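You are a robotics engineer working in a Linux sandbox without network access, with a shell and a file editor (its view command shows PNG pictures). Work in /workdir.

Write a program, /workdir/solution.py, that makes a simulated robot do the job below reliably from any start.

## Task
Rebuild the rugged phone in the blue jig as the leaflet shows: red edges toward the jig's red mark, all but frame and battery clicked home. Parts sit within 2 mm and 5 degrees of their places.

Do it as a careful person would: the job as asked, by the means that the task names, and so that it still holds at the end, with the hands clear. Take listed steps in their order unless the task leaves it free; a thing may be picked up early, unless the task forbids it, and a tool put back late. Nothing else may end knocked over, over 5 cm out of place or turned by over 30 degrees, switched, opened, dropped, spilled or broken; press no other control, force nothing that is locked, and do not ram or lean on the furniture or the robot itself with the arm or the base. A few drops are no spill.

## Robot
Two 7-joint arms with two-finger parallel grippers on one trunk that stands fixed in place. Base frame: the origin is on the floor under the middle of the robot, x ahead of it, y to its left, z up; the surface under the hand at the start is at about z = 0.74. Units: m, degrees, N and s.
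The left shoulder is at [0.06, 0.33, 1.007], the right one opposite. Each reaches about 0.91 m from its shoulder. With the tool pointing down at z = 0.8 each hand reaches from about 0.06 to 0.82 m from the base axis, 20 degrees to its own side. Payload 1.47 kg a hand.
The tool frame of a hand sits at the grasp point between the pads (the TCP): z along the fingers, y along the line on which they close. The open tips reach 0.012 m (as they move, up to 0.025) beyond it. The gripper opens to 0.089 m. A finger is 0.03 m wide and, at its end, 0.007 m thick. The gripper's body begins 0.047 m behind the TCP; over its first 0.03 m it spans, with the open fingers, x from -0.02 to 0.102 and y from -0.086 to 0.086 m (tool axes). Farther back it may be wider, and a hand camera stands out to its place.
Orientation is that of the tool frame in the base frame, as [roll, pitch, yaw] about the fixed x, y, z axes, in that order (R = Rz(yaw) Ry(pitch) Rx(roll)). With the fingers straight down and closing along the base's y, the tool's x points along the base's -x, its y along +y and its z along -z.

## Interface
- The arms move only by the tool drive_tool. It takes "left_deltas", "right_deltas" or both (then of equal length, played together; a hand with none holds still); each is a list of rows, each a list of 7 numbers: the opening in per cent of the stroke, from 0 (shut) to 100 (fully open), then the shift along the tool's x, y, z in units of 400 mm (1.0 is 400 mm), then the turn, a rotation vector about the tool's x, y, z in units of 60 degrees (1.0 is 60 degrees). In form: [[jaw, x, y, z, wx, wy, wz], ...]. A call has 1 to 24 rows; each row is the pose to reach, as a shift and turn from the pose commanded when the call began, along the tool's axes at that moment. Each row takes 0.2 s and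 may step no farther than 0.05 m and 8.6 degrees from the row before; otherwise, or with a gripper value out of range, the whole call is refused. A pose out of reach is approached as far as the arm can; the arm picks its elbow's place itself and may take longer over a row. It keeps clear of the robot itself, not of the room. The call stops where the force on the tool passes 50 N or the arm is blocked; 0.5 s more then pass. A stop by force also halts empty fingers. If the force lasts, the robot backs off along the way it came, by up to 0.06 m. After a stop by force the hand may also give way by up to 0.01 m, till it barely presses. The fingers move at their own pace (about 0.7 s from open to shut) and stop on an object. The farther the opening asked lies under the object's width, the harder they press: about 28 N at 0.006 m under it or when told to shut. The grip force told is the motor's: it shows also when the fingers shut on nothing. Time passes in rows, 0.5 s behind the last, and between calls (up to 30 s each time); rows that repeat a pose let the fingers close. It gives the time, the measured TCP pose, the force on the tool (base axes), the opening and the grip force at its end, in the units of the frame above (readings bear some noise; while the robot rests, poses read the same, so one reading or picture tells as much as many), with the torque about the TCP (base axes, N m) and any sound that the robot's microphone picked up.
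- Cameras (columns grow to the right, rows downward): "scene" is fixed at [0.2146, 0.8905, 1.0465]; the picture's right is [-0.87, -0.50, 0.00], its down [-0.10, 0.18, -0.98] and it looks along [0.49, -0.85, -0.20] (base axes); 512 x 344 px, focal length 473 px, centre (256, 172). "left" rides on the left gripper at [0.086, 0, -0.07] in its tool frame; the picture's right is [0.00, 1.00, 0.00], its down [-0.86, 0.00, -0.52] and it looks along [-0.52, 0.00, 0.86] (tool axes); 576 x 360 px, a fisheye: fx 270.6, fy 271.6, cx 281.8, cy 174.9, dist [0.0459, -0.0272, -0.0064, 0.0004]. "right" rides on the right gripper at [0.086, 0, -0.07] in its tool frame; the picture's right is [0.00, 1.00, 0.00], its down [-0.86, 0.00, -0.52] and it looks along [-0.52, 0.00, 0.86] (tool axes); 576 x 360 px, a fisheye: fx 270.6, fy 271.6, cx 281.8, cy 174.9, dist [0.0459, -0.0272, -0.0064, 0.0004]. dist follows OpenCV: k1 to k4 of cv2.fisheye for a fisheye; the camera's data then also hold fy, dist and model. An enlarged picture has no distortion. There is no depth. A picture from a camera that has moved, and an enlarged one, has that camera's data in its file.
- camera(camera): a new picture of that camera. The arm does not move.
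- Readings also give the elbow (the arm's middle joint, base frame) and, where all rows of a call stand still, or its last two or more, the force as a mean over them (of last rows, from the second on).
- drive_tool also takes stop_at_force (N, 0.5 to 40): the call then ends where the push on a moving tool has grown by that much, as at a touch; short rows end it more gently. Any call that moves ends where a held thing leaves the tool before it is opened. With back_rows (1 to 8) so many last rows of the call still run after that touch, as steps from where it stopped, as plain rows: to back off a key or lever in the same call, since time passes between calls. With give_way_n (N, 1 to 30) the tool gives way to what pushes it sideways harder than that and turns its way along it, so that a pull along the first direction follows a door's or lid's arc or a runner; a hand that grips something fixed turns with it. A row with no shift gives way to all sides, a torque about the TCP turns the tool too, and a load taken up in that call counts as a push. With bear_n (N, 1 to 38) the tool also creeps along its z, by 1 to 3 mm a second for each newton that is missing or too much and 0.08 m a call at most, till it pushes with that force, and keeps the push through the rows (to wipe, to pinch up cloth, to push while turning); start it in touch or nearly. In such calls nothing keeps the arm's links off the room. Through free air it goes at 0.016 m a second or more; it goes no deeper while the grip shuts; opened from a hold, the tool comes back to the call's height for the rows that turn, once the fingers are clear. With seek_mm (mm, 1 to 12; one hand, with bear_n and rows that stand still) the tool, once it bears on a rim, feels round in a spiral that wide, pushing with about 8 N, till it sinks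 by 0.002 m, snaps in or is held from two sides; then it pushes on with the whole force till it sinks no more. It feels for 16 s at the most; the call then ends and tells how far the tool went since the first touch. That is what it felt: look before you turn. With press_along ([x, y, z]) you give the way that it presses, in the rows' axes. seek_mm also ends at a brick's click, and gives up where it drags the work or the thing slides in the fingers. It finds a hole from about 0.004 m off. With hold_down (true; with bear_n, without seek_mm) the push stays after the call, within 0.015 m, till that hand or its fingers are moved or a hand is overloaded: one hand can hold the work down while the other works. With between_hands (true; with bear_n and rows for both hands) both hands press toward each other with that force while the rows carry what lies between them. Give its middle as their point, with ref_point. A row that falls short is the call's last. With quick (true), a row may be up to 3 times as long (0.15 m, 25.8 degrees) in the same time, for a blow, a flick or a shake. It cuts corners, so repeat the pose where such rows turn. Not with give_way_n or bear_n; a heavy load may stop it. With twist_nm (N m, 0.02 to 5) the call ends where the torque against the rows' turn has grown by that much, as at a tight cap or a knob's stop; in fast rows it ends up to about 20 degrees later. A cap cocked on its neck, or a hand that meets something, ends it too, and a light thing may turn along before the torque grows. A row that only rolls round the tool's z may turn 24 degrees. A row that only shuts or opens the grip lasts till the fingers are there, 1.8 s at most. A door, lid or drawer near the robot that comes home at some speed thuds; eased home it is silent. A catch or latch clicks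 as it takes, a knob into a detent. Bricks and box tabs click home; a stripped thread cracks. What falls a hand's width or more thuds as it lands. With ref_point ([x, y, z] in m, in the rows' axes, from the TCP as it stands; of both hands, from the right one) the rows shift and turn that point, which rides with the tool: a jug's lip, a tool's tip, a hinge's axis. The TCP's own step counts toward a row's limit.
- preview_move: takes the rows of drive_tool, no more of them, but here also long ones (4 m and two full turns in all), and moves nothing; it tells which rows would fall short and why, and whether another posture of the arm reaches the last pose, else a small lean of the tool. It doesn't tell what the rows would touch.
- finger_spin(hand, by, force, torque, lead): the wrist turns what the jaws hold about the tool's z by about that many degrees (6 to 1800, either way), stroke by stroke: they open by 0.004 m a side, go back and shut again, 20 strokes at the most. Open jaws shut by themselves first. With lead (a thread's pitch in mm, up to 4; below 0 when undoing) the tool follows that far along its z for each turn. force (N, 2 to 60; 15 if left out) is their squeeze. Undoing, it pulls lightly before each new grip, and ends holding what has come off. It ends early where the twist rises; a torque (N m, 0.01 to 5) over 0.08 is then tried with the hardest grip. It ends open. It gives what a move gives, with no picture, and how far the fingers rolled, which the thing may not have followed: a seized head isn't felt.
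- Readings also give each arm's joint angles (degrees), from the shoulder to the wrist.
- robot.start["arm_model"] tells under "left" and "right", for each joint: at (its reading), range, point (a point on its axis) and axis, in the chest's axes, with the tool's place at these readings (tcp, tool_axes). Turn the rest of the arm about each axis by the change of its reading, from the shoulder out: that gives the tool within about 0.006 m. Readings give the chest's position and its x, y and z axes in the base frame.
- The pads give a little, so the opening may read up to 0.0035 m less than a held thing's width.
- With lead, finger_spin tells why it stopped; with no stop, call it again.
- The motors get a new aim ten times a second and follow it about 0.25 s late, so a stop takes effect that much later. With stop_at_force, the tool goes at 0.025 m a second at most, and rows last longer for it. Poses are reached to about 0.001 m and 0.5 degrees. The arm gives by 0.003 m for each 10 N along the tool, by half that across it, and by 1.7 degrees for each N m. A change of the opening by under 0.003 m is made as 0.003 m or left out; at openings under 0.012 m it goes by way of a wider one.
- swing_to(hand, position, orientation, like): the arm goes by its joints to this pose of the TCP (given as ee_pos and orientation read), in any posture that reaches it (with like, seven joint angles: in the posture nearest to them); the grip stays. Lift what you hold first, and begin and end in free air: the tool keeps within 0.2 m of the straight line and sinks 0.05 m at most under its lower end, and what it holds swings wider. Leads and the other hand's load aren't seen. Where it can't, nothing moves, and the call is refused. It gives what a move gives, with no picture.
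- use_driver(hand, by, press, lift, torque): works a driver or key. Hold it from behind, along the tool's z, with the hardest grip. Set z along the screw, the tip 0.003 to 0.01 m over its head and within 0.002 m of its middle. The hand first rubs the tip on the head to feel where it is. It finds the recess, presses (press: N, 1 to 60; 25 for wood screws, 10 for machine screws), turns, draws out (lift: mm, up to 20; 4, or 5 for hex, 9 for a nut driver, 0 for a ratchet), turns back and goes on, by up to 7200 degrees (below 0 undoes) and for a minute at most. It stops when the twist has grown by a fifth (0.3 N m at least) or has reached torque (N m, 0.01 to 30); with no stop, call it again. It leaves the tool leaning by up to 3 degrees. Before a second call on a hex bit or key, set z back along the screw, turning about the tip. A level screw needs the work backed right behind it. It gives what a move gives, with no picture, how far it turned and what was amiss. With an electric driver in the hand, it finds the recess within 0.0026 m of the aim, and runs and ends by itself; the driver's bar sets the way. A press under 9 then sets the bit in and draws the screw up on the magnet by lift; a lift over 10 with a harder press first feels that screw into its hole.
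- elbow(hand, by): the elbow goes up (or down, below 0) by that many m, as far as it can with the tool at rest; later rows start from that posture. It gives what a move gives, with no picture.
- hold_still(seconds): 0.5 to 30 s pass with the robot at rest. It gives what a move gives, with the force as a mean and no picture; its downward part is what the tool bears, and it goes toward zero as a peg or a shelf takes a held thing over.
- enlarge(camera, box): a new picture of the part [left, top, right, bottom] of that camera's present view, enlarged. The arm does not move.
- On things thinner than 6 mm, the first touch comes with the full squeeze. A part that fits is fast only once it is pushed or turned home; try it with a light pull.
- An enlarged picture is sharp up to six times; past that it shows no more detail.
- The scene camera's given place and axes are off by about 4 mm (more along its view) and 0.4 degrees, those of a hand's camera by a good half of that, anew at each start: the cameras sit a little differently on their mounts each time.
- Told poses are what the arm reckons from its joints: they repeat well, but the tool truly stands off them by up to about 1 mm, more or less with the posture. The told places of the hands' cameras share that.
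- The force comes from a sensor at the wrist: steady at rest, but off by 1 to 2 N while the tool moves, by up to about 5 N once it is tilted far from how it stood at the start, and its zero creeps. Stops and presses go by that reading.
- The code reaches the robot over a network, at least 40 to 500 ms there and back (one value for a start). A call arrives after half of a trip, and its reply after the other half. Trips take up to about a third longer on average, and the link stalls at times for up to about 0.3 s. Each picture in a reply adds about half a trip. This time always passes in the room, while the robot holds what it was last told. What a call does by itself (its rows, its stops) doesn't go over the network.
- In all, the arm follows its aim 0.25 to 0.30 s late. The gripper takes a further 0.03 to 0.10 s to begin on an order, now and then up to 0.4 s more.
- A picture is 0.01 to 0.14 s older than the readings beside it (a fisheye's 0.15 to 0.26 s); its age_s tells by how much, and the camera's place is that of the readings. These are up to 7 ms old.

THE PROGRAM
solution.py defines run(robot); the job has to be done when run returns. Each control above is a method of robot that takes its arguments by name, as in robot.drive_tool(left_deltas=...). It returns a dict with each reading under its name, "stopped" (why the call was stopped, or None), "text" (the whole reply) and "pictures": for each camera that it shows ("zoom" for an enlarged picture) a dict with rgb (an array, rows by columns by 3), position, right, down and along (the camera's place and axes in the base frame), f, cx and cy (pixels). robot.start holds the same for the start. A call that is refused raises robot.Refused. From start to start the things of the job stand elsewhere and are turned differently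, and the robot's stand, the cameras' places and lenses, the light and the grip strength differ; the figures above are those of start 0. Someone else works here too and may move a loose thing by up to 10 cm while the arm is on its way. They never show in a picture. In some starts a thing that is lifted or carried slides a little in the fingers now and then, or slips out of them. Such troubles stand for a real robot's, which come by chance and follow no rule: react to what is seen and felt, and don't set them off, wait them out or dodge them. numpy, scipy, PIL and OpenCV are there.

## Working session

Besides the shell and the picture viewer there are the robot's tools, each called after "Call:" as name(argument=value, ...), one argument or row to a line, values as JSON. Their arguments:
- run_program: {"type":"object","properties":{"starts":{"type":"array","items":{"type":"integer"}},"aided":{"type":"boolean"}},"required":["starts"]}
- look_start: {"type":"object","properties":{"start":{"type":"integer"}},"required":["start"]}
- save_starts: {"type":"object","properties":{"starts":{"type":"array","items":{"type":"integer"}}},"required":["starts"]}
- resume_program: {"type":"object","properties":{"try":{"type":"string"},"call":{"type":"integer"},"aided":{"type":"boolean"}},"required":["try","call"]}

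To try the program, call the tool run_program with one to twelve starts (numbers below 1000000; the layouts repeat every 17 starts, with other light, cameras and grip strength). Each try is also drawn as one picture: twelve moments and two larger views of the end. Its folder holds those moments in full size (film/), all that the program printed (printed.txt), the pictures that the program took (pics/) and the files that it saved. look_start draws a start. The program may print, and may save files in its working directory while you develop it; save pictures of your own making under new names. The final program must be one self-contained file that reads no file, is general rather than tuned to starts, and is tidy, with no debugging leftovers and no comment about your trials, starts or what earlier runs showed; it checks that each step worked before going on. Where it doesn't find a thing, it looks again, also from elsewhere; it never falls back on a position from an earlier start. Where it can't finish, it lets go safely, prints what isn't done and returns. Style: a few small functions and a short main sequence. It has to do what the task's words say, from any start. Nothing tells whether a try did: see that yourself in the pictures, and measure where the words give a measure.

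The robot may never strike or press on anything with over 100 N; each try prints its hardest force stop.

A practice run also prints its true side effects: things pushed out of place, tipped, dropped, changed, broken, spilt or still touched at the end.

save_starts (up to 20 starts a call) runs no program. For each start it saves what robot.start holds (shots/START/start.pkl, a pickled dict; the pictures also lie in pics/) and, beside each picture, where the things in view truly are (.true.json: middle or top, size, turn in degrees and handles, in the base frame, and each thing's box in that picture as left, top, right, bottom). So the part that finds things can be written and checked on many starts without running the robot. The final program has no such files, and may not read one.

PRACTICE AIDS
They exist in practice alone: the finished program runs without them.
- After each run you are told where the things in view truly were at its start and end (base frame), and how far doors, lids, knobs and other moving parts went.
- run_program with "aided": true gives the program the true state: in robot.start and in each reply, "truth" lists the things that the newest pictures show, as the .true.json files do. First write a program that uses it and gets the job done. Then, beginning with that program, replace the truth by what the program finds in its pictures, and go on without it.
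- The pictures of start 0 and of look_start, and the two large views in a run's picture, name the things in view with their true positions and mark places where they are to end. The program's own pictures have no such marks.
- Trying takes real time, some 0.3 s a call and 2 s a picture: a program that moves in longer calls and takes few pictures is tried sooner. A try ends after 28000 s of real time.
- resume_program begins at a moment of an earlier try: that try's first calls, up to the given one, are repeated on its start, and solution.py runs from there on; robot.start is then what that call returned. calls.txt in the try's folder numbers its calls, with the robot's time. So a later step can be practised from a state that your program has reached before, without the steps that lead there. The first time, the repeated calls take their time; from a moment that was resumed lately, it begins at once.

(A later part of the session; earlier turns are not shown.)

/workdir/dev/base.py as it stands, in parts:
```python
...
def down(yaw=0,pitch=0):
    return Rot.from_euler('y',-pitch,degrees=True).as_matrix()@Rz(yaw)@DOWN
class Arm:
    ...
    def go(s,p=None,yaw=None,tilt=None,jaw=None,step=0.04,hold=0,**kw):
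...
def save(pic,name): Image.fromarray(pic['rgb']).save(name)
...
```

Call:
run_program(
  starts=[13],
  aided=true,
)

```text
start 13: the program ran to its end; ended at 246 s after 139 calls; force stops 0; side effects: none; picture: runs/007_start13/film.png
truly, at the start (base frame, m): screen frame middle [0.636, 0.182, 0.744], turned -93.0 degrees; thick battery middle [0.616, 0.034, 0.755], turned -89.0 degrees; logic board middle [0.441, 0.03, 0.753], turned -89.0 degrees; charging board middle [0.526, 0.032, 0.753], turned -89.0 degrees; main camera middle [0.491, 0.395, 0.754], turned -83.0 degrees; wide camera middle [0.497, 0.344, 0.754], turned -83.0 degrees; earpiece middle [0.546, 0.403, 0.754], turned -83.0 degrees; large shield middle [0.553, 0.351, 0.753], turned -83.0 degrees; small shield middle [0.602, 0.41, 0.753], turned -83.0 degrees; loudspeaker middle [0.609, 0.358, 0.754], turned -83.0 degrees; vibration motor middle [0.657, 0.417, 0.754], turned -83.0 degrees; back shell middle [0.732, 0.2, 0.747], turned -92.0 degrees; lens cover middle [0.664, 0.365, 0.753], turned -83.0 degrees; finger sensor middle [0.713, 0.424, 0.753], turned -83.0 degrees; card hatch middle [0.72, 0.372, 0.753], turned -83.0 degrees; microscope head middle [0.564, -0.085, 0.8], turned -90.0 degrees
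truly, at the end (base frame, m): screen frame middle [0.636, 0.182, 0.744], turned -93.0 degrees; thick battery middle [0.616, 0.034, 0.755], turned -89.0 degrees; logic board middle [0.441, 0.03, 0.753], turned -89.0 degrees; charging board middle [0.526, 0.032, 0.753], turned -89.0 degrees; main camera middle [0.491, 0.395, 0.754], turned -83.0 degrees; wide camera middle [0.497, 0.344, 0.754], turned -83.0 degrees; earpiece middle [0.546, 0.403, 0.754], turned -83.0 degrees; large shield middle [0.553, 0.351, 0.753], turned -83.0 degrees; small shield middle [0.602, 0.41, 0.753], turned -83.0 degrees; loudspeaker middle [0.609, 0.358, 0.754], turned -83.0 degrees; vibration motor middle [0.657, 0.417, 0.754], turned -83.0 degrees; back shell middle [0.732, 0.2, 0.747], turned -92.0 degrees; lens cover middle [0.664, 0.365, 0.753], turned -83.0 degrees; finger sensor middle [0.713, 0.424, 0.753], turned -83.0 degrees; card hatch middle [0.72, 0.372, 0.753], turned -83.0 degrees; narrow parts board middle [0.531, 0.032, 0.745], turned -89.0 degrees
79.8] [-123.9, -59.9, 106.3, 107.4, 63.9, 67.8, 138.2]
small shield -90 [ 0.0002 -0.0005 -0.0009] [179.8, 0.1, 90.2] [-128.0, -49.7, 114.9, 107.3, 53.2, 60.0, 54.2]
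small shield -90 [-1.e-04  2.e-04  4.e-04] [179.9, 0.0, 89.8] [-138.8, -51.0, 117.1, 105.0, 53.4, 59.6, 45.9]
small shield 0 [ 0.     -0.0003  0.0004] [179.8, 0.0, 179.9] [-128.7, -59.8, 106.3, 108.4, 64.0, 66.9, 132.6]
vibration motor -90 [0.0007 0.001  0.    ] [-179.8, 0.1, 90.2] [-138.6, -55.6, 119.2, 91.7, 52.6, 65.4, 57.6]
vibration motor -90 [-0.0002 -0.0004 -0.0007] [179.6, 0.0, 90.0] [-147.1, -57.8, 119.6, 89.9, 54.3, 65.1, 49.7]
vibration motor 0 [-1.e-04 -2.e-04  3.e-04] [-179.8, -0.1, 179.9] [-138.3, -64.4, 108.9, 93.6, 64.3, 71.6, 136.5]
lens cover -90 [-2.00000000e-04 -5.55111512e-17 -4.00000000e-04] [-179.8, -0.2, 90.1] [-134.4, -56.7, 119.3, 89.9, 52.7, 66.0, 63.0]
lens cover -90 [7.e-04 1.e-04 2.e-04] [-179.8, -0.2, 90.1] [-142.4, -58.3, 119.4, 89.1, 54.1, 65.9, 55.1]
lens cover 0 [-1.e-04 -3.e-04 -2.e-04] [-179.8, 0.2, 179.9] [-133.6, -63.8, 109.8, 93.6, 63.8, 70.6, 141.9]
card hatch -90 [-3.00000000e-04 -5.55111512e-17  1.11022302e-16] [-179.9, 0.0, 90.1] [-145.6, -63.9, 122.1, 70.9, 53.0, 72.2, 67.3]
card hatch -90 [ 3.e-04  3.e-04 -1.e-04] [179.7, -0.1, 90.0] [-152.7, -65.5, 121.8, 70.3, 54.6, 71.5, 59.9]
card hatch 0 [ 1.e-04 -1.e-04  1.e-04] [-179.9, -0.1, 179.8] [-144.8, -69.3, 112.1, 75.1, 63.6, 75.7, 147.4]
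finger sensor -90 [0.     0.0004 0.0002] [-179.8, 0.1, 90.2] [-149.2, -63.0, 122.0, 73.0, 52.9, 71.7, 62.1]
finger sensor -90 [0.0004 0.0003 0.0003] [179.7, 0.0, 90.1] [-157.5, -65.5, 122.0, 70.0, 54.4, 71.6, 55.6]
finger sensor 0 [-5.00000000e-04 -9.00000000e-04  1.11022302e-16] [-180.0, -0.1, 179.7] [-148.9, -69.0, 112.2, 75.9, 63.2, 75.3, 142.6]
[0.0003, 0, 0] [-0.2  0.   0. ] [179.9, 0.2, 0.1]
[0.0003, 0, 0] [-0.2  0.   0. ] [179.9, 0.2, 0.1]
[0, 0.0003, 0] [ 0.6 -0.1 -0.2] [-180.0, -0.3, 0.1]
[0, 0.0003, 0] [-0.5 -0.4 -0.1] [-180.0, -0.3, -0.4]
[0, 0, 0.0003] [ 0.4  0.7 -0.3] [-179.6, 0.4, 0.1]
[0, 0, 0.0003] [-0.7 -0.6  0.5] [179.9, 0.2, 0.0]
[-0.0005, 0, 0] [ 0.9  0.  -0.2] [180.0, -0.3, 0.1]
[-0.0005, 0, 0] [-0.2  0.5 -0.1] [179.9, 0.2, 0.1]
[0, -0.0005, 0] [ 0.1  0.2 -0.3] [-180.0, -0.3, 0.0]
[0, -0.0005, 0] [-0.2 -0.2  0.5] [179.9, 0.2, 0.0]
[0.002, 0.002, -0.002] [0.5 0.1 0.3] [-180.0, -0.2, -0.4]
[0.002, 0.002, -0.002] [-0.6  0.   0.1] [179.9, 0.3, 0.2]
[0, 0, -0.02] [ 0.1 -0.1 -0.4] [-180.0, -0.2, 0.2]
[0, 0, -0.02] [ 0.1 -0.2 -0.3] [-179.5, -0.1, -0.3]
```

```bash
cd /workdir; cp runs/007_start13/D.pkl dev/D13.pkl; grep -c SHORT runs/007_start13/printed.txt; cat dev/base.py > solution.py; cat >> solution.py <<'EOF'
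def run(robot):
    L=Arm(robot,'left'); Rr=Arm(robot,'right')
    Rr.go([0.3,-0.3,1.06])
    L.go([0.57,0.2,0.85],-90,hold=5)
    p0=L.p.copy(); R0=L.R.copy(); cmd=np.zeros(3)
    def rep(tag,r):
        p=np.array(r['left_ee_pos']); R=Rot.from_euler('xyz',r['left_orientation'],degrees=True).as_matrix()
        print(tag,'cmd',(cmd*1000).round(1),'err',((p-p0-cmd)*1000).round(1),Rot.from_matrix(R@R0.T).as_rotvec(degrees=True).round(1),r['left_joint angles'],r['clock'])
    def mv(d,n=1,hold=2,**kw):
        nonlocal cmd
        d=np.array(d)/1000; cmd=cmd+d
        t=down(-90).T@d/0.4
        r=robot.drive_tool(left_deltas=[[100,*map(float,t*min(1,(i+1)/n)),0,0,0] for i in range(n+hold)],**kw); rep('mv',r)
    for k in range(3): rep('hold',robot.hold_still(seconds=1))
    for k in range(2): mv([0,0,0])
    for k in range(8): mv([0.2,0,0])
    for k in range(8): mv([-0.2,0,0])
    for k in range(5): mv([0,0.2,0])
    for k in range(5): mv([0,-0.2,0])
    for k in range(5): mv([0,0,-1])
    for k in range(3):
        mv([0,0,20],2); mv([0,0,-20],5)
    for k in range(2): rep('hold',robot.hold_still(seconds=1))
    for k in range(3):
        mv([0,0,5],2); mv([0,0,-5],10)
    for k in range(2): rep('hold',robot.hold_still(seconds=2))
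EOF
```

```text
0
```

Call:
run_program(
  starts=[13],
  aided=true,
)

```text
start 13: the program ran to its end; ended at 88 s after 54 calls; force stops 0; side effects: none; picture: runs/008_start13/film.png
truly, at the start (base frame, m): screen frame middle [0.636, 0.182, 0.744], turned -93.0 degrees; thick battery middle [0.616, 0.034, 0.755], turned -89.0 degrees; logic board middle [0.441, 0.03, 0.753], turned -89.0 degrees; charging board middle [0.526, 0.032, 0.753], turned -89.0 degrees; main camera middle [0.491, 0.395, 0.754], turned -83.0 degrees; wide camera middle [0.497, 0.344, 0.754], turned -83.0 degrees; earpiece middle [0.546, 0.403, 0.754], turned -83.0 degrees; large shield middle [0.553, 0.351, 0.753], turned -83.0 degrees; small shield middle [0.602, 0.41, 0.753], turned -83.0 degrees; loudspeaker middle [0.609, 0.358, 0.754], turned -83.0 degrees; vibration motor middle [0.657, 0.417, 0.754], turned -83.0 degrees; back shell middle [0.732, 0.2, 0.747], turned -92.0 degrees; lens cover middle [0.664, 0.365, 0.753], turned -83.0 degrees; finger sensor middle [0.713, 0.424, 0.753], turned -83.0 degrees; card hatch middle [0.72, 0.372, 0.753], turned -83.0 degrees; microscope head middle [0.564, -0.085, 0.8], turned -90.0 degrees
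truly, at the end (base frame, m): screen frame middle [0.636, 0.182, 0.744], turned -93.0 degrees; thick battery middle [0.616, 0.034, 0.755], turned -89.0 degrees; logic board middle [0.441, 0.03, 0.753], turned -89.0 degrees; charging board middle [0.526, 0.032, 0.753], turned -89.0 degrees; main camera middle [0.491, 0.395, 0.754], turned -83.0 degrees; wide camera middle [0.497, 0.344, 0.754], turned -83.0 degrees; earpiece middle [0.546, 0.403, 0.754], turned -83.0 degrees; large shield middle [0.553, 0.351, 0.753], turned -83.0 degrees; small shield middle [0.602, 0.41, 0.753], turned -83.0 degrees; loudspeaker middle [0.609, 0.358, 0.754], turned -83.0 degrees; vibration motor middle [0.657, 0.417, 0.754], turned -83.0 degrees; back shell middle [0.732, 0.2, 0.747], turned -92.0 degrees; lens cover middle [0.664, 0.365, 0.753], turned -83.0 degrees; finger sensor middle [0.713, 0.424, 0.753], turned -83.0 degrees; card hatch middle [0.72, 0.372, 0.753], turned -83.0 degrees; narrow parts board middle [0.531, 0.032, 0.745], turned -89.0 degrees
.7, -18.6, 50.3, 117.1] 45.9
mv cmd [0.  0.2 0. ] err [-0.  -0.1  0. ] [0. 0. 0.] [-21.1, 23.5, 38.4, 112.6, -18.7, 50.3, 117.2] 47.2
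mv cmd [0. 0. 0.] err [-0.   0.1  0. ] [0. 0. 0.] [-21.1, 23.5, 38.4, 112.6, -18.7, 50.3, 117.2] 48.5
mv cmd [ 0.  0. -1.] err [-0.2 -0.  -0.2] [-0.   0.1 -0. ] [-21.0, 23.6, 38.4, 112.6, -18.8, 50.2, 117.2] 49.8
mv cmd [ 0.  0. -2.] err [-0.3  0.1 -0.1] [-0.   0.1 -0. ] [-21.0, 23.7, 38.3, 112.7, -18.8, 50.1, 117.3] 51.1
mv cmd [ 0.  0. -3.] err [-0.3  0.1  0.3] [-0.   0.1 -0. ] [-20.9, 23.8, 38.2, 112.7, -18.9, 50.0, 117.3] 52.4
mv cmd [ 0.  0. -4.] err [-0.1 -0.1 -0.1] [-0.   0.1 -0. ] [-20.8, 23.9, 38.2, 112.7, -19.0, 49.8, 117.4] 53.7
mv cmd [ 0.  0. -5.] err [-0.1 -0.  -0.1] [-0.   0.1 -0. ] [-20.8, 24.0, 38.1, 112.8, -19.1, 49.7, 117.5] 55.0
mv cmd [ 0.  0. 15.] err [0.2 0.2 0.2] [0. 0. 0.] [-22.8, 22.3, 40.5, 111.8, -18.0, 52.4, 116.8] 56.5
mv cmd [ 0.  0. -5.] err [ 0.3  0.2 -0. ] [-0.   0.1 -0. ] [-21.7, 24.3, 39.1, 112.7, -19.7, 49.9, 117.9] 58.6
mv cmd [ 0.  0. 15.] err [-0.2 -0.3  0.3] [0. 0. 0.] [-22.3, 22.1, 40.0, 111.9, -17.7, 52.3, 116.6] 60.1
mv cmd [ 0.  0. -5.] err [-0.3  0.1  0.3] [-0.   0.1 -0. ] [-21.2, 24.0, 38.6, 112.8, -19.3, 49.8, 117.7] 62.2
mv cmd [ 0.  0. 15.] err [ 0.1 -0.3  0.3] [0. 0. 0.] [-21.8, 22.0, 39.4, 111.8, -17.4, 52.3, 116.4] 63.7
mv cmd [ 0.  0. -5.] err [-0.3  0.3  0.4] [0. 0. 0.] [-22.3, 24.4, 39.8, 112.7, -20.1, 50.0, 118.1] 65.8
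hold cmd [ 0.  0. -5.] err [-0.3  0.3  0.5] [0. 0. 0.] [-22.3, 24.4, 39.8, 112.7, -20.1, 50.0, 118.1] 67.4
hold cmd [ 0.  0. -5.] err [-0.3  0.3  0.5] [0. 0. 0.] [-22.3, 24.4, 39.8, 112.7, -20.1, 50.0, 118.1] 69.1
mv cmd [ 0.  0. -0.] err [-0.1 -0.   0.1] [0. 0. 0.] [-22.5, 23.9, 40.0, 112.6, -19.6, 50.5, 117.8] 70.6
mv cmd [ 0.  0. -5.] err [-0.3  0.2  0.8] [0. 0. 0.] [-22.2, 24.3, 39.7, 112.7, -20.0, 50.0, 118.1] 73.7
mv cmd [ 0.  0. -0.] err [-0.3  0.1  0.4] [0. 0. 0.] [-22.4, 23.8, 39.9, 112.5, -19.5, 50.5, 117.8] 75.2
mv cmd [ 0.  0. -5.] err [-0.4  0.1 -0.3] [-0.   0.1 -0. ] [-22.1, 24.3, 39.5, 112.8, -20.0, 49.9, 118.1] 78.3
mv cmd [ 0.  0. -0.] err [-0.3  0.4  0.3] [0. 0. 0.] [-22.3, 23.7, 39.8, 112.6, -19.4, 50.5, 117.7] 79.8
mv cmd [ 0.  0. -5.] err [-0.4  0.4  0.2] [-0.   0.1 -0. ] [-22.0, 24.2, 39.4, 112.8, -19.8, 49.9, 118.0] 82.9
hold cmd [ 0.  0. -5.] err [-0.3  0.4  0.3] [0. 0. 0.] [-22.0, 24.2, 39.4, 112.8, -19.8, 49.9, 118.0] 85.6
hold cmd [ 0.  0. -5.] err [-0.3  0.4  0.2] [0. 0. 0.] [-22.0, 24.2, 39.4, 112.8, -19.8, 49.9, 118.0] 88.2
```

```bash
cd /workdir; cat runs/008*/printed.txt
```

```text
hold cmd [0. 0. 0.] err [-0.1  0.1  0. ] [0. 0. 0.] [-21.1, 23.5, 38.5, 112.6, -18.7, 50.3, 117.2] 9.0
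hold cmd [0. 0. 0.] err [0.  0.1 0. ] [0. 0. 0.] [-21.1, 23.5, 38.5, 112.6, -18.7, 50.3, 117.2] 10.6
hold cmd [0. 0. 0.] err [0.  0.1 0. ] [0. 0. 0.] [-21.1, 23.5, 38.5, 112.6, -18.7, 50.3, 117.2] 12.3
mv cmd [0. 0. 0.] err [0.  0.1 0. ] [0. 0. 0.] [-21.1, 23.5, 38.5, 112.6, -18.7, 50.3, 117.2] 13.6
mv cmd [0. 0. 0.] err [0.  0.1 0. ] [0. 0. 0.] [-21.1, 23.5, 38.5, 112.6, -18.7, 50.3, 117.2] 14.9
mv cmd [0.2 0.  0. ] err [-0.2  0.1  0. ] [0. 0. 0.] [-21.1, 23.5, 38.5, 112.6, -18.7, 50.3, 117.2] 16.2
mv cmd [0.4 0.  0. ] err [-0.4  0.1  0. ] [0. 0. 0.] [-21.1, 23.5, 38.5, 112.6, -18.7, 50.3, 117.2] 17.5
mv cmd [0.6 0.  0. ] err [0.3 0.2 0. ] [0. 0. 0.] [-21.1, 23.6, 38.5, 112.4, -18.8, 50.4, 117.2] 18.8
mv cmd [0.8 0.  0. ] err [0.1 0.3 0. ] [0. 0. 0.] [-21.1, 23.6, 38.5, 112.4, -18.8, 50.4, 117.2] 20.1
mv cmd [1. 0. 0.] err [-0.1  0.2  0. ] [0. 0. 0.] [-21.1, 23.6, 38.5, 112.4, -18.8, 50.4, 117.2] 21.4
mv cmd [1.2 0.  0. ] err [-0.3  0.3  0. ] [0. 0. 0.] [-21.1, 23.6, 38.5, 112.4, -18.8, 50.4, 117.2] 22.7
mv cmd [1.4 0.  0. ] err [-0.5  0.2  0. ] [0. 0. 0.] [-21.1, 23.6, 38.5, 112.4, -18.8, 50.4, 117.2] 23.9
mv cmd [1.6 0.  0. ] err [0.4 0.5 0. ] [0. 0. 0.] [-21.0, 23.8, 38.4, 112.2, -18.8, 50.5, 117.2] 25.2
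mv cmd [1.4 0.  0. ] err [0.6 0.6 0. ] [0. 0. 0.] [-21.0, 23.8, 38.4, 112.2, -18.8, 50.5, 117.2] 26.5
mv cmd [1.2 0.  0. ] err [-0.5  0.5 -0.1] [0. 0. 0.] [-21.1, 23.6, 38.4, 112.4, -18.8, 50.4, 117.2] 27.8
mv cmd [1. 0. 0.] err [-0.3  0.5 -0.1] [0. 0. 0.] [-21.1, 23.6, 38.4, 112.4, -18.8, 50.4, 117.2] 29.1
mv cmd [0.8 0.  0. ] err [-0.1  0.5 -0.1] [0. 0. 0.] [-21.1, 23.6, 38.4, 112.4, -18.8, 50.4, 117.2] 30.4
mv cmd [0.6 0.  0. ] err [ 0.1  0.5 -0.1] [0. 0. 0.] [-21.1, 23.6, 38.4, 112.4, -18.8, 50.4, 117.2] 31.7
mv cmd [0.4 0.  0. ] err [ 0.3  0.5 -0.1] [0. 0. 0.] [-21.1, 23.6, 38.4, 112.4, -18.8, 50.4, 117.2] 33.0
mv cmd [0.2 0.  0. ] err [-0.2 -0.3  0. ] [0. 0. 0.] [-21.1, 23.5, 38.5, 112.6, -18.7, 50.3, 117.2] 34.3
mv cmd [0. 0. 0.] err [-0.  -0.3  0. ] [0. 0. 0.] [-21.1, 23.5, 38.5, 112.6, -18.7, 50.3, 117.2] 35.6
mv cmd [0.  0.2 0. ] err [-0.  -0.5  0. ] [0. 0. 0.] [-21.1, 23.5, 38.5, 112.6, -18.7, 50.3, 117.2] 36.9
mv cmd [0.  0.4 0. ] err [-0.  -0.6  0. ] [0. 0. 0.] [-21.1, 23.5, 38.5, 112.6, -18.7, 50.3, 117.2] 38.1
mv cmd [0.  0.6 0. ] err [-0.  -0.9  0. ] [0. 0. 0.] [-21.1, 23.5, 38.5, 112.6, -18.7, 50.3, 117.2] 39.4
mv cmd [0.  0.8 0. ] err [-0.3  0.1  0.1] [0. 0. 0.] [-21.2, 23.4, 38.5, 112.7, -18.6, 50.3, 117.1] 40.7
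mv cmd [0. 1. 0.] err [-0.3 -0.1  0.1] [0. 0. 0.] [-21.2, 23.4, 38.5, 112.7, -18.6, 50.3, 117.1] 42.0
mv cmd [0.  0.8 0. ] err [-0.3  0.1  0.1] [0. 0. 0.] [-21.2, 23.4, 38.5, 112.7, -18.6, 50.3, 117.1] 43.3
mv cmd [0.  0.6 0. ] err [-0.3  0.3  0.1] [0. 0. 0.] [-21.2, 23.4, 38.5, 112.7, -18.6, 50.3, 117.1] 44.6
mv cmd [0.  0.4 0. ] err [-0.3  0.5  0.1] [0. 0. 0.] [-21.2, 23.4, 38.5, 112.7, -18.6, 50.3, 117.1] 45.9
mv cmd [0.  0.2 0. ] err [-0.  -0.1  0. ] [0. 0. 0.] [-21.1, 23.5, 38.4, 112.6, -18.7, 50.3, 117.2] 47.2
mv cmd [0. 0. 0.] err [-0.   0.1  0. ] [0. 0. 0.] [-21.1, 23.5, 38.4, 112.6, -18.7, 50.3, 117.2] 48.5
mv cmd [ 0.  0. -1.] err [-0.2 -0.  -0.2] [-0.   0.1 -0. ] [-21.0, 23.6, 38.4, 112.6, -18.8, 50.2, 117.2] 49.8
mv cmd [ 0.  0. -2.] err [-0.3  0.1 -0.1] [-0.   0.1 -0. ] [-21.0, 23.7, 38.3, 112.7, -18.8, 50.1, 117.3] 51.1
mv cmd [ 0.  0. -3.] err [-0.3  0.1  0.3] [-0.   0.1 -0. ] [-20.9, 23.8, 38.2, 112.7, -18.9, 50.0, 117.3] 52.4
mv cmd [ 0.  0. -4.] err [-0.1 -0.1 -0.1] [-0.   0.1 -0. ] [-20.8, 23.9, 38.2, 112.7, -19.0, 49.8, 117.4] 53.7
mv cmd [ 0.  0. -5.] err [-0.1 -0.  -0.1] [-0.   0.1 -0. ] [-20.8, 24.0, 38.1, 112.8, -19.1, 49.7, 117.5] 55.0
mv cmd [ 0.  0. 15.] err [0.2 0.2 0.2] [0. 0. 0.] [-22.8, 22.3, 40.5, 111.8, -18.0, 52.4, 116.8] 56.5
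mv cmd [ 0.  0. -5.] err [ 0.3  0.2 -0. ] [-0.   0.1 -0. ] [-21.7, 24.3, 39.1, 112.7, -19.7, 49.9, 117.9] 58.6
mv cmd [ 0.  0. 15.] err [-0.2 -0.3  0.3] [0. 0. 0.] [-22.3, 22.1, 40.0, 111.9, -17.7, 52.3, 116.6] 60.1
mv cmd [ 0.  0. -5.] err [-0.3  0.1  0.3] [-0.   0.1 -0. ] [-21.2, 24.0, 38.6, 112.8, -19.3, 49.8, 117.7] 62.2
mv cmd [ 0.  0. 15.] err [ 0.1 -0.3  0.3] [0. 0. 0.] [-21.8, 22.0, 39.4, 111.8, -17.4, 52.3, 116.4] 63.7
mv cmd [ 0.  0. -5.] err [-0.3  0.3  0.4] [0. 0. 0.] [-22.3, 24.4, 39.8, 112.7, -20.1, 50.0, 118.1] 65.8
hold cmd [ 0.  0. -5.] err [-0.3  0.3  0.5] [0. 0. 0.] [-22.3, 24.4, 39.8, 112.7, -20.1, 50.0, 118.1] 67.4
hold cmd [ 0.  0. -5.] err [-0.3  0.3  0.5] [0. 0. 0.] [-22.3, 24.4, 39.8, 112.7, -20.1, 50.0, 118.1] 69.1
mv cmd [ 0.  0. -0.] err [-0.1 -0.   0.1] [0. 0. 0.] [-22.5, 23.9, 40.0, 112.6, -19.6, 50.5, 117.8] 70.6
mv cmd [ 0.  0. -5.] err [-0.3  0.2  0.8] [0. 0. 0.] [-22.2, 24.3, 39.7, 112.7, -20.0, 50.0, 118.1] 73.7
mv cmd [ 0.  0. -0.] err [-0.3  0.1  0.4] [0. 0. 0.] [-22.4, 23.8, 39.9, 112.5, -19.5, 50.5, 117.8] 75.2
mv cmd [ 0.  0. -5.] err [-0.4  0.1 -0.3] [-0.   0.1 -0. ] [-22.1, 24.3, 39.5, 112.8, -20.0, 49.9, 118.1] 78.3
mv cmd [ 0.  0. -0.] err [-0.3  0.4  0.3] [0. 0. 0.] [-22.3, 23.7, 39.8, 112.6, -19.4, 50.5, 117.7] 79.8
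mv cmd [ 0.  0. -5.] err [-0.4  0.4  0.2] [-0.   0.1 -0. ] [-22.0, 24.2, 39.4, 112.8, -19.8, 49.9, 118.0] 82.9
hold cmd [ 0.  0. -5.] err [-0.3  0.4  0.3] [0. 0. 0.] [-22.0, 24.2, 39.4, 112.8, -19.8, 49.9, 118.0] 85.6
hold cmd [ 0.  0. -5.] err [-0.3  0.4  0.2] [0. 0. 0.] [-22.0, 24.2, 39.4, 112.8, -19.8, 49.9, 118.0] 88.2
```

```bash
cd /workdir; cat > dev/tk.py <<'EOF'
import numpy as np, cv2, pickle
from PIL import Image, ImageDraw
from scipy.spatial.transform import Rotation as Rot
def axes(p): return np.array([p['right'],p['down'],p['along']])
def proj(p,P):
    c=(np.asarray(P)-p['position'])@axes(p).T
    return np.stack([p['cx']+p['f']*c[...,0]/c[...,2],p['cy']+p['f']*c[...,1]/c[...,2]],-1)
def rect(p,c,yaw,size,res,off=-0.5):
    # local u to the right, v up
    w,h=int(size[0]/res),int(size[1]/res)
    u,v=np.meshgrid((np.arange(w)-(w-1)/2)*res,-(np.arange(h)-(h-1)/2)*res)
    a=np.radians(yaw)
    P=np.stack([c[0]+u*np.cos(a)-v*np.sin(a),c[1]+u*np.sin(a)+v*np.cos(a),c[2]+0*u],-1)
    q=(proj(p,P)+off).astype(np.float32)
    return cv2.remap(p['rgb'],q[...,0],q[...,1],cv2.INTER_CUBIC)
def mont(ims,cols,name='/tmp/a.png'):
    w=max(i.shape[1] for i in ims);h=max(i.shape[0] for i in ims)
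    W=np.zeros((h*((len(ims)+cols-1)//cols),w*cols,3),np.uint8)
    for k,i in enumerate(ims): W[h*(k//cols):h*(k//cols)+i.shape[0],w*(k%cols):w*(k%cols)+i.shape[1]]=i
    Image.fromarray(W).save(name)
EOF
cd dev; python3 -c "
from tk import *
D=pickle.load(open('D13.pkl','rb'))
print([(i,d['tag']) for i,d in enumerate(D)])
mont([d['rgb'] for d in D[26:35]],3,'/tmp/a.png')
mont([d['rgb'][100:480,100:480] for d in D[35:]],6,'/tmp/b.png')
"
```

```text
[(0, 'jig'), (1, 'jig'), (2, 'jig'), (3, 'jig'), (4, 'jig'), (5, 'jig'), (6, 'jig'), (7, 'jig'), (8, 'frame'), (9, 'frame'), (10, 'frame'), (11, 'frame'), (12, 'frame'), (13, 'frame'), (14, 'frame'), (15, 'frame'), (16, 'frame'), (17, 'shell'), (18, 'shell'), (19, 'shell'), (20, 'shell'), (21, 'shell'), (22, 'shell'), (23, 'shell'), (24, 'shell'), (25, 'shell'), (26, 'thick battery'), (27, 'thick battery'), (28, 'thick battery'), (29, 'charging board'), (30, 'charging board'), (31, 'charging board'), (32, 'logic board'), (33, 'logic board'), (34, 'logic board'), (35, 'wide camera'), (36, 'wide camera'), (37, 'wide camera'), (38, 'main camera'), (39, 'main camera'), (40, 'main camera'), (41, 'earpiece'), (42, 'earpiece'), (43, 'earpiece'), (44, 'large shield'), (45, 'large shield'), (46, 'large shield'), (47, 'loudspeaker'), (48, 'loudspeaker'), (49, 'loudspeaker'), (50, 'small shield'), (51, 'small shield'), (52, 'small shield'), (53, 'vibration motor'), (54, 'vibration motor'), (55, 'vibration motor'), (56, 'lens cover'), (57, 'lens cover'), (58, 'lens cover'), (59, 'card hatch'), (60, 'card hatch'), (61, 'card hatch'), (62, 'finger sensor'), (63, 'finger sensor'), (64, 'finger sensor')]
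```

View /tmp/a.png

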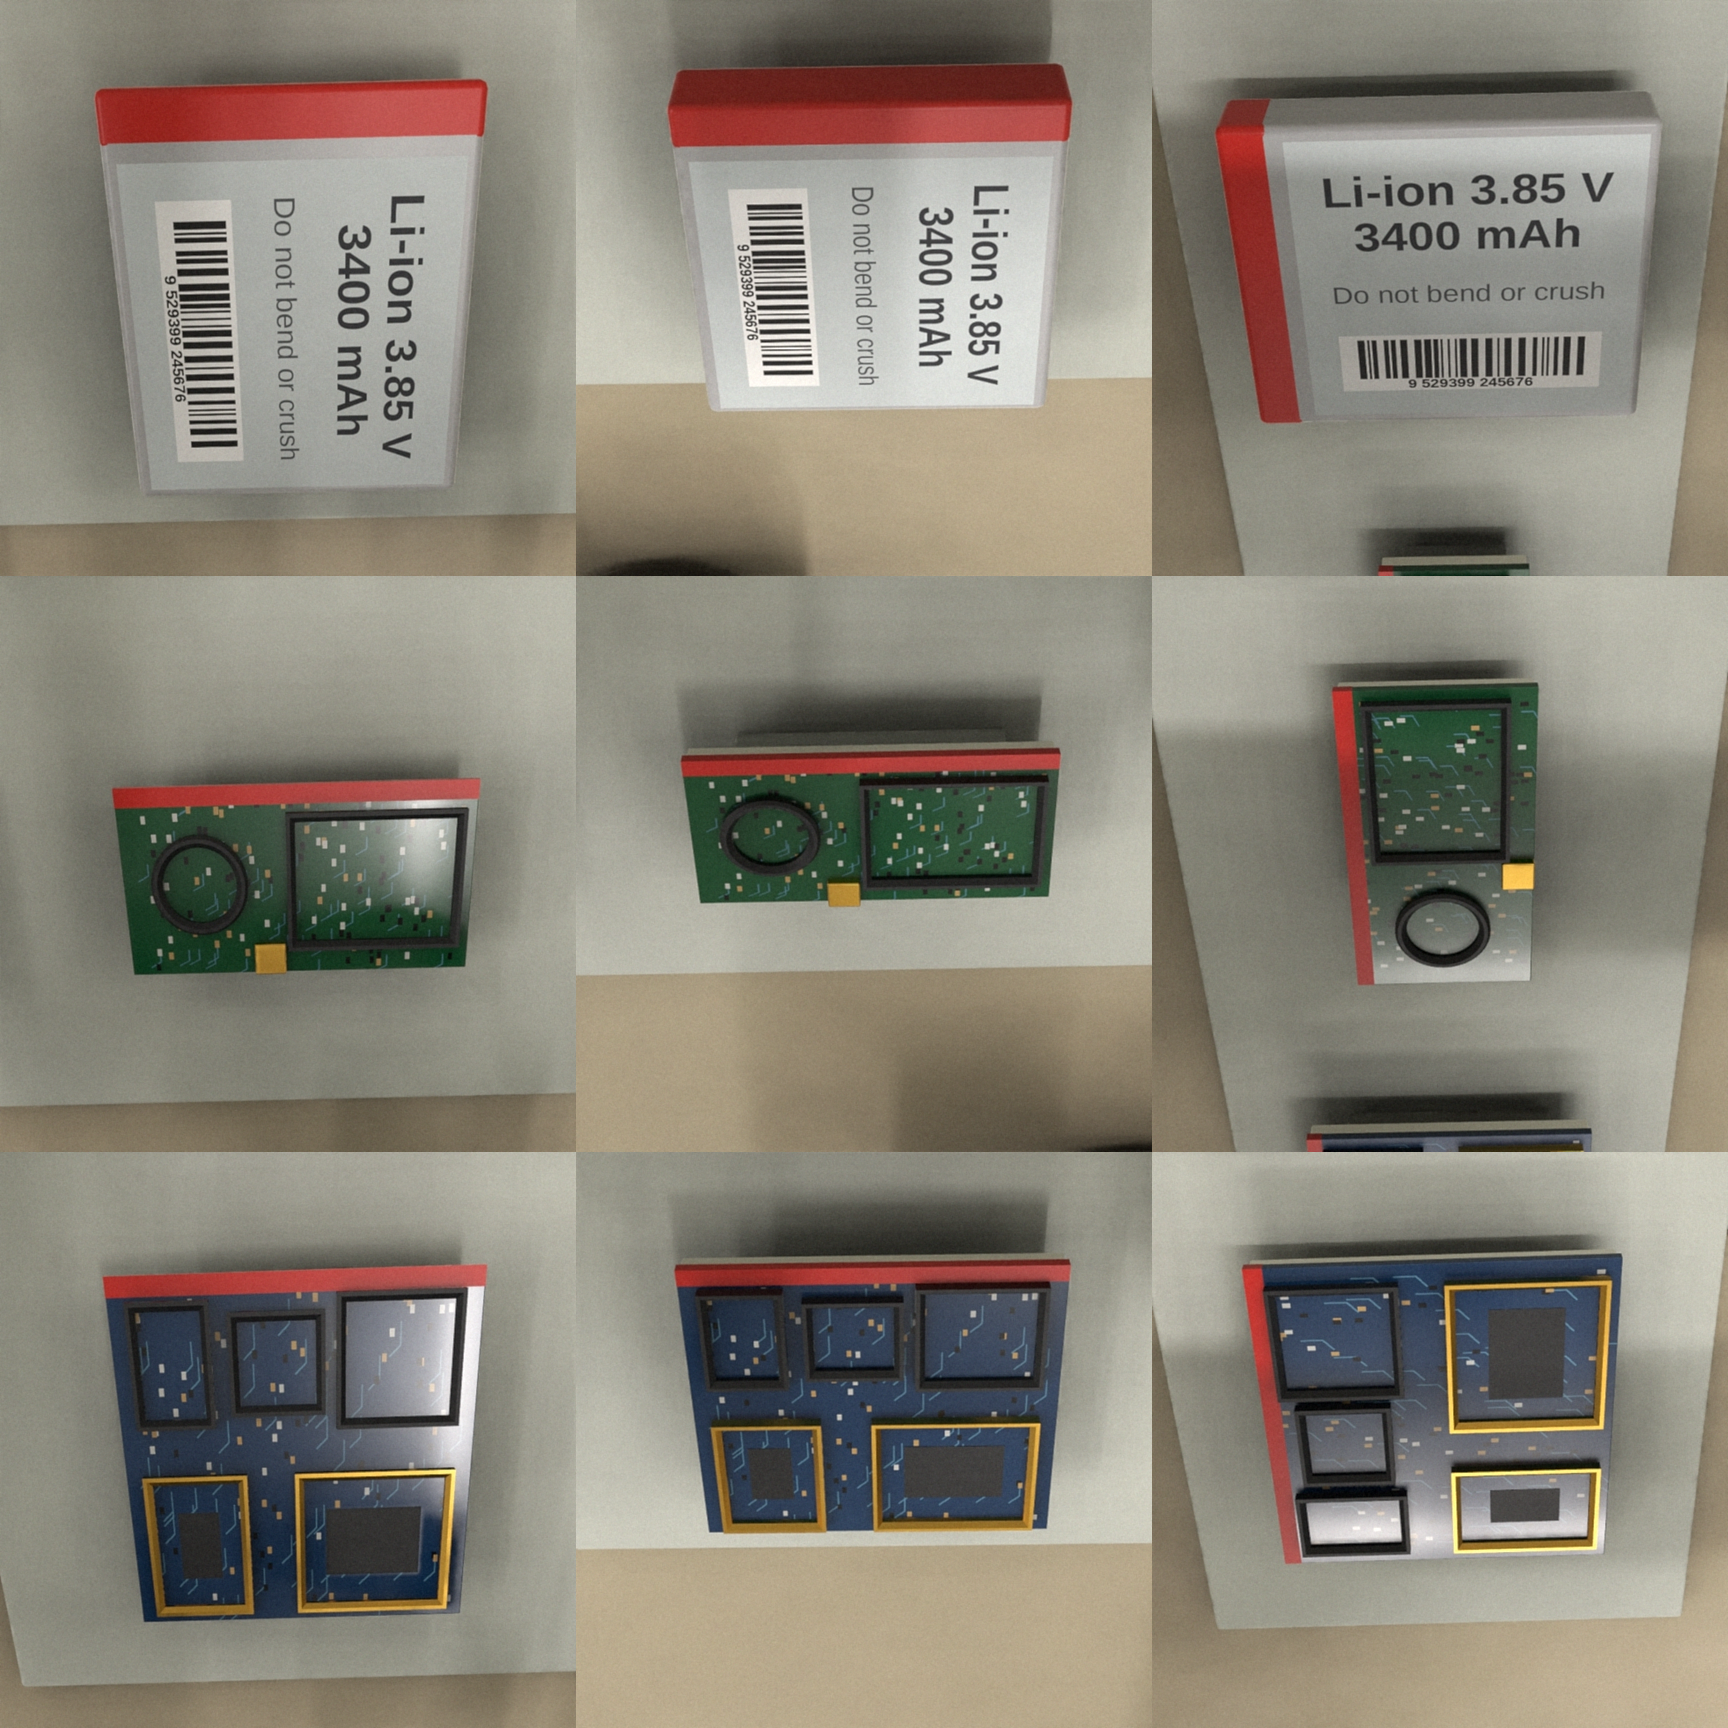

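View /tmp/b.png

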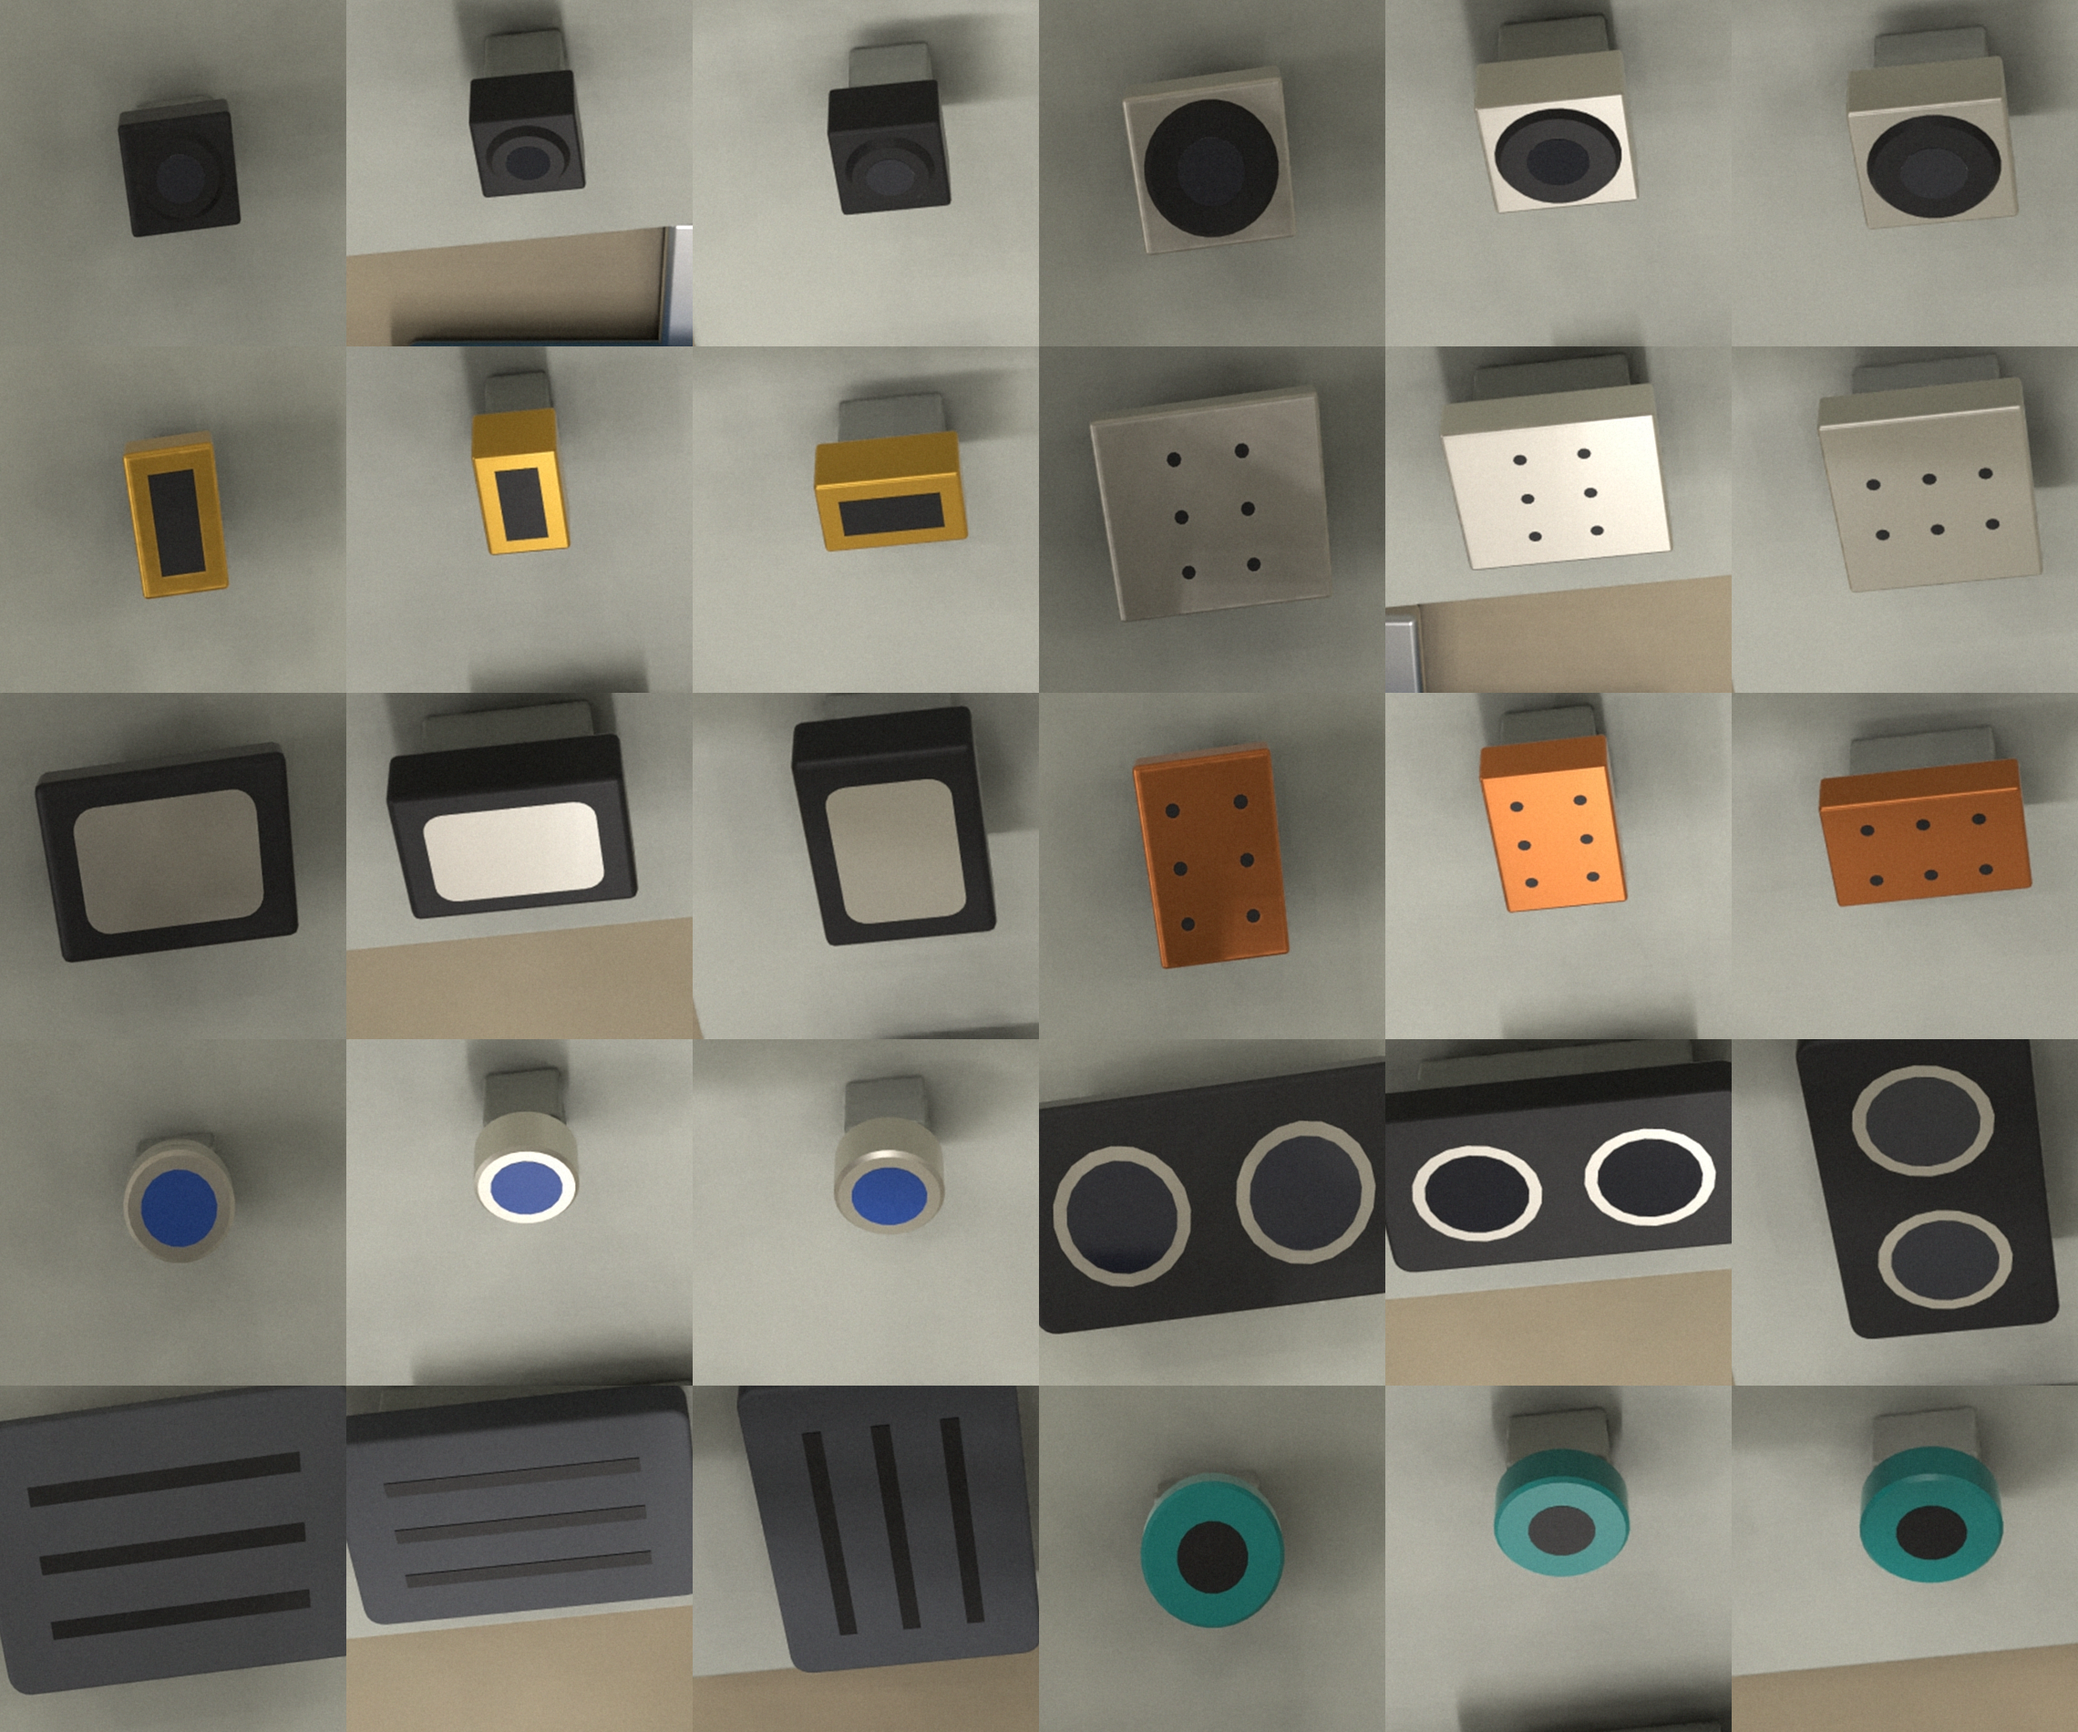

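```bash
cd /workdir/dev; cat > ba.py <<'EOF'
from tk import *
from scipy.optimize import least_squares
import itertools
D=pickle.load(open('D13.pkl','rb'))
C={'jig':[0.537,0.19,0.752],'thick battery':[0.616,0.034,0.76],'logic board':[0.441,0.03,0.754],'charging board':[0.526,0.032,0.754]}
sift=cv2.SIFT_create(contrastThreshold=0.02)
def corr(p,x):
    A=axes(p); q=dict(p); q['position']=p['position']+A.T@x[:3]; B=Rot.from_rotvec(x[3:6]).as_matrix()@A
    q['right'],q['down'],q['along']=B; return q
F={}
for i,d in enumerate(D):
    if d['tag'] in C:
        size=(0.2,0.12) if d['tag']=='jig' else (0.07,0.07); res=0.00025 if d['tag']=='jig' else 0.00013
        im=rect(d,C[d['tag']],90,size,res); k,de=sift.detectAndCompute(cv2.cvtColor(im,cv2.COLOR_RGB2GRAY),None)
        pt=np.array([a.pt for a in k])-0.25; u=(pt[:,0]-(im.shape[1]-1)/2)*res; v=-(pt[:,1]-(im.shape[0]-1)/2)*res
        P=np.array(C[d['tag']])+np.c_[-v,u,0*u]; F[i]=(P,proj(d,P),de)
M=[]
for i,j in itertools.combinations(F,2):
    if D[i]['tag']!=D[j]['tag']: continue
    m=[a for a,b in cv2.BFMatcher().knnMatch(F[i][2],F[j][2],2) if a.distance<0.75*b.distance]
    a=np.array([x.queryIdx for x in m]);b=np.array([x.trainIdx for x in m])
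    dd=F[i][0][a]-F[j][0][b]; ok=np.linalg.norm(dd,axis=1)<0.012; a,b,dd=a[ok],b[ok],dd[ok]
    ok=np.linalg.norm(dd-np.median(dd,0),axis=1)<0.0008
    if ok.sum()>5: M.append((i,j,F[i][1][a[ok]],F[j][1][b[ok]]))
print([(m[0],m[1],len(m[2])) for m in M])
def ray(p,q): return np.c_[(q[:,0]-p['cx'])/p['f'],(q[:,1]-p['cy'])/p['f'],np.ones(len(q))]@axes(p)
def hit(p,q,z):
    r=ray(p,q); return p['position']+r*((z-p['position'][2])/r[:,2])[:,None]
tags=list(C)
def res(x,sel):
    o=[]
    for i,j,a,b in M:
        if D[i]['tag'] not in sel: continue
        z=x[6+tags.index(D[i]['tag'])]
        o.append(((hit(corr(D[i],x),a,z)-hit(corr(D[j],x),b,z))[:,:2]).ravel()*1000)
    return np.r_[np.concatenate(o),x[:3]*1000/2,(x[6]-0.752)*100]
for sel in (tags,['jig']):
    r=least_squares(res,np.r_[np.zeros(6),[C[t][2] for t in tags]],loss='soft_l1',f_scale=0.1,args=(sel,),x_scale=1e-3)
    print((r.x[:3]*1000).round(2),np.degrees(r.x[3:6]).round(3),r.x[6:].round(4),np.median(abs(r.fun)))
    if sel is tags: x=r.x
for i,j,a,b in M:
    z=x[6+tags.index(D[i]['tag'])]; print(i,j,(np.median(hit(corr(D[i],x),a,z)-hit(corr(D[j],x),b,z),0)[:2]*1000).round(2),end=' | ')
pickle.dump([corr(d,x) for d in D],open('D13c.pkl','wb'))
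EOF
python3 ba.py
```

```text
[(0, 1, 96), (0, 2, 85), (0, 3, 85), (0, 4, 40), (0, 5, 27), (0, 6, 52), (0, 7, 64), (1, 2, 73), (1, 3, 72), (1, 4, 32), (1, 5, 15), (1, 6, 40), (1, 7, 52), (2, 3, 120), (2, 4, 51), (2, 5, 39), (2, 6, 76), (2, 7, 79), (3, 4, 46), (3, 5, 31), (3, 6, 71), (3, 7, 80), (4, 5, 77), (4, 6, 55), (4, 7, 48), (5, 6, 47), (5, 7, 31), (6, 7, 118), (26, 27, 346), (26, 28, 344), (27, 28, 305), (29, 30, 95), (29, 31, 35), (30, 31, 70), (32, 33, 94), (32, 34, 22), (33, 34, 38)]
[ -1.22  12.16 -19.02] [-0.305 -0.011 -0.08 ] [0.7725 0.7796 0.7748 0.7747] 0.11664320698689945
[ 10.84  24.63 -40.59] [-0.113  4.151 -7.078] [0.7966 0.76   0.754  0.754 ] 0.22559601060063994
0 1 [-0.09 -0.26] | 0 2 [ 0.5  -0.04] | 0 3 [ 0.37 -0.18] | 0 4 [ 0.54 -0.2 ] | 0 5 [ 0.12 -0.23] | 0 6 [0.89 0.34] | 0 7 [ 0.51 -0.08] | 1 2 [0.6  0.27] | 1 3 [0.46 0.1 ] | 1 4 [0.68 0.07] | 1 5 [0.34 0.1 ] | 1 6 [1.   0.65] | 1 7 [0.65 0.22] | 2 3 [-0.15 -0.16] | 2 4 [ 0.09 -0.21] | 2 5 [-0.38 -0.13] | 2 6 [0.4  0.41] | 2 7 [-0.   -0.04] | 3 4 [ 0.21 -0.05] | 3 5 [-0.16  0.05] | 3 6 [0.55 0.59] | 3 7 [0.17 0.12] | 4 5 [-0.41  0.08] | 4 6 [0.3  0.62] | 4 7 [-0.05  0.18] | 5 6 [0.8  0.57] | 5 7 [0.33 0.08] | 6 7 [-0.37 -0.45] | 26 27 [0.03 0.02] | 26 28 [0.01 0.02] | 27 28 [-0.02  0.  ] | 29 30 [-0.11 -0.04] | 29 31 [-0.17 -0.51] | 30 31 [-0.11 -0.47] | 32 33 [-0.04 -0.  ] | 32 34 [-0.28 -0.66] | 33 34 [-0.2 -0.6] | 
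```

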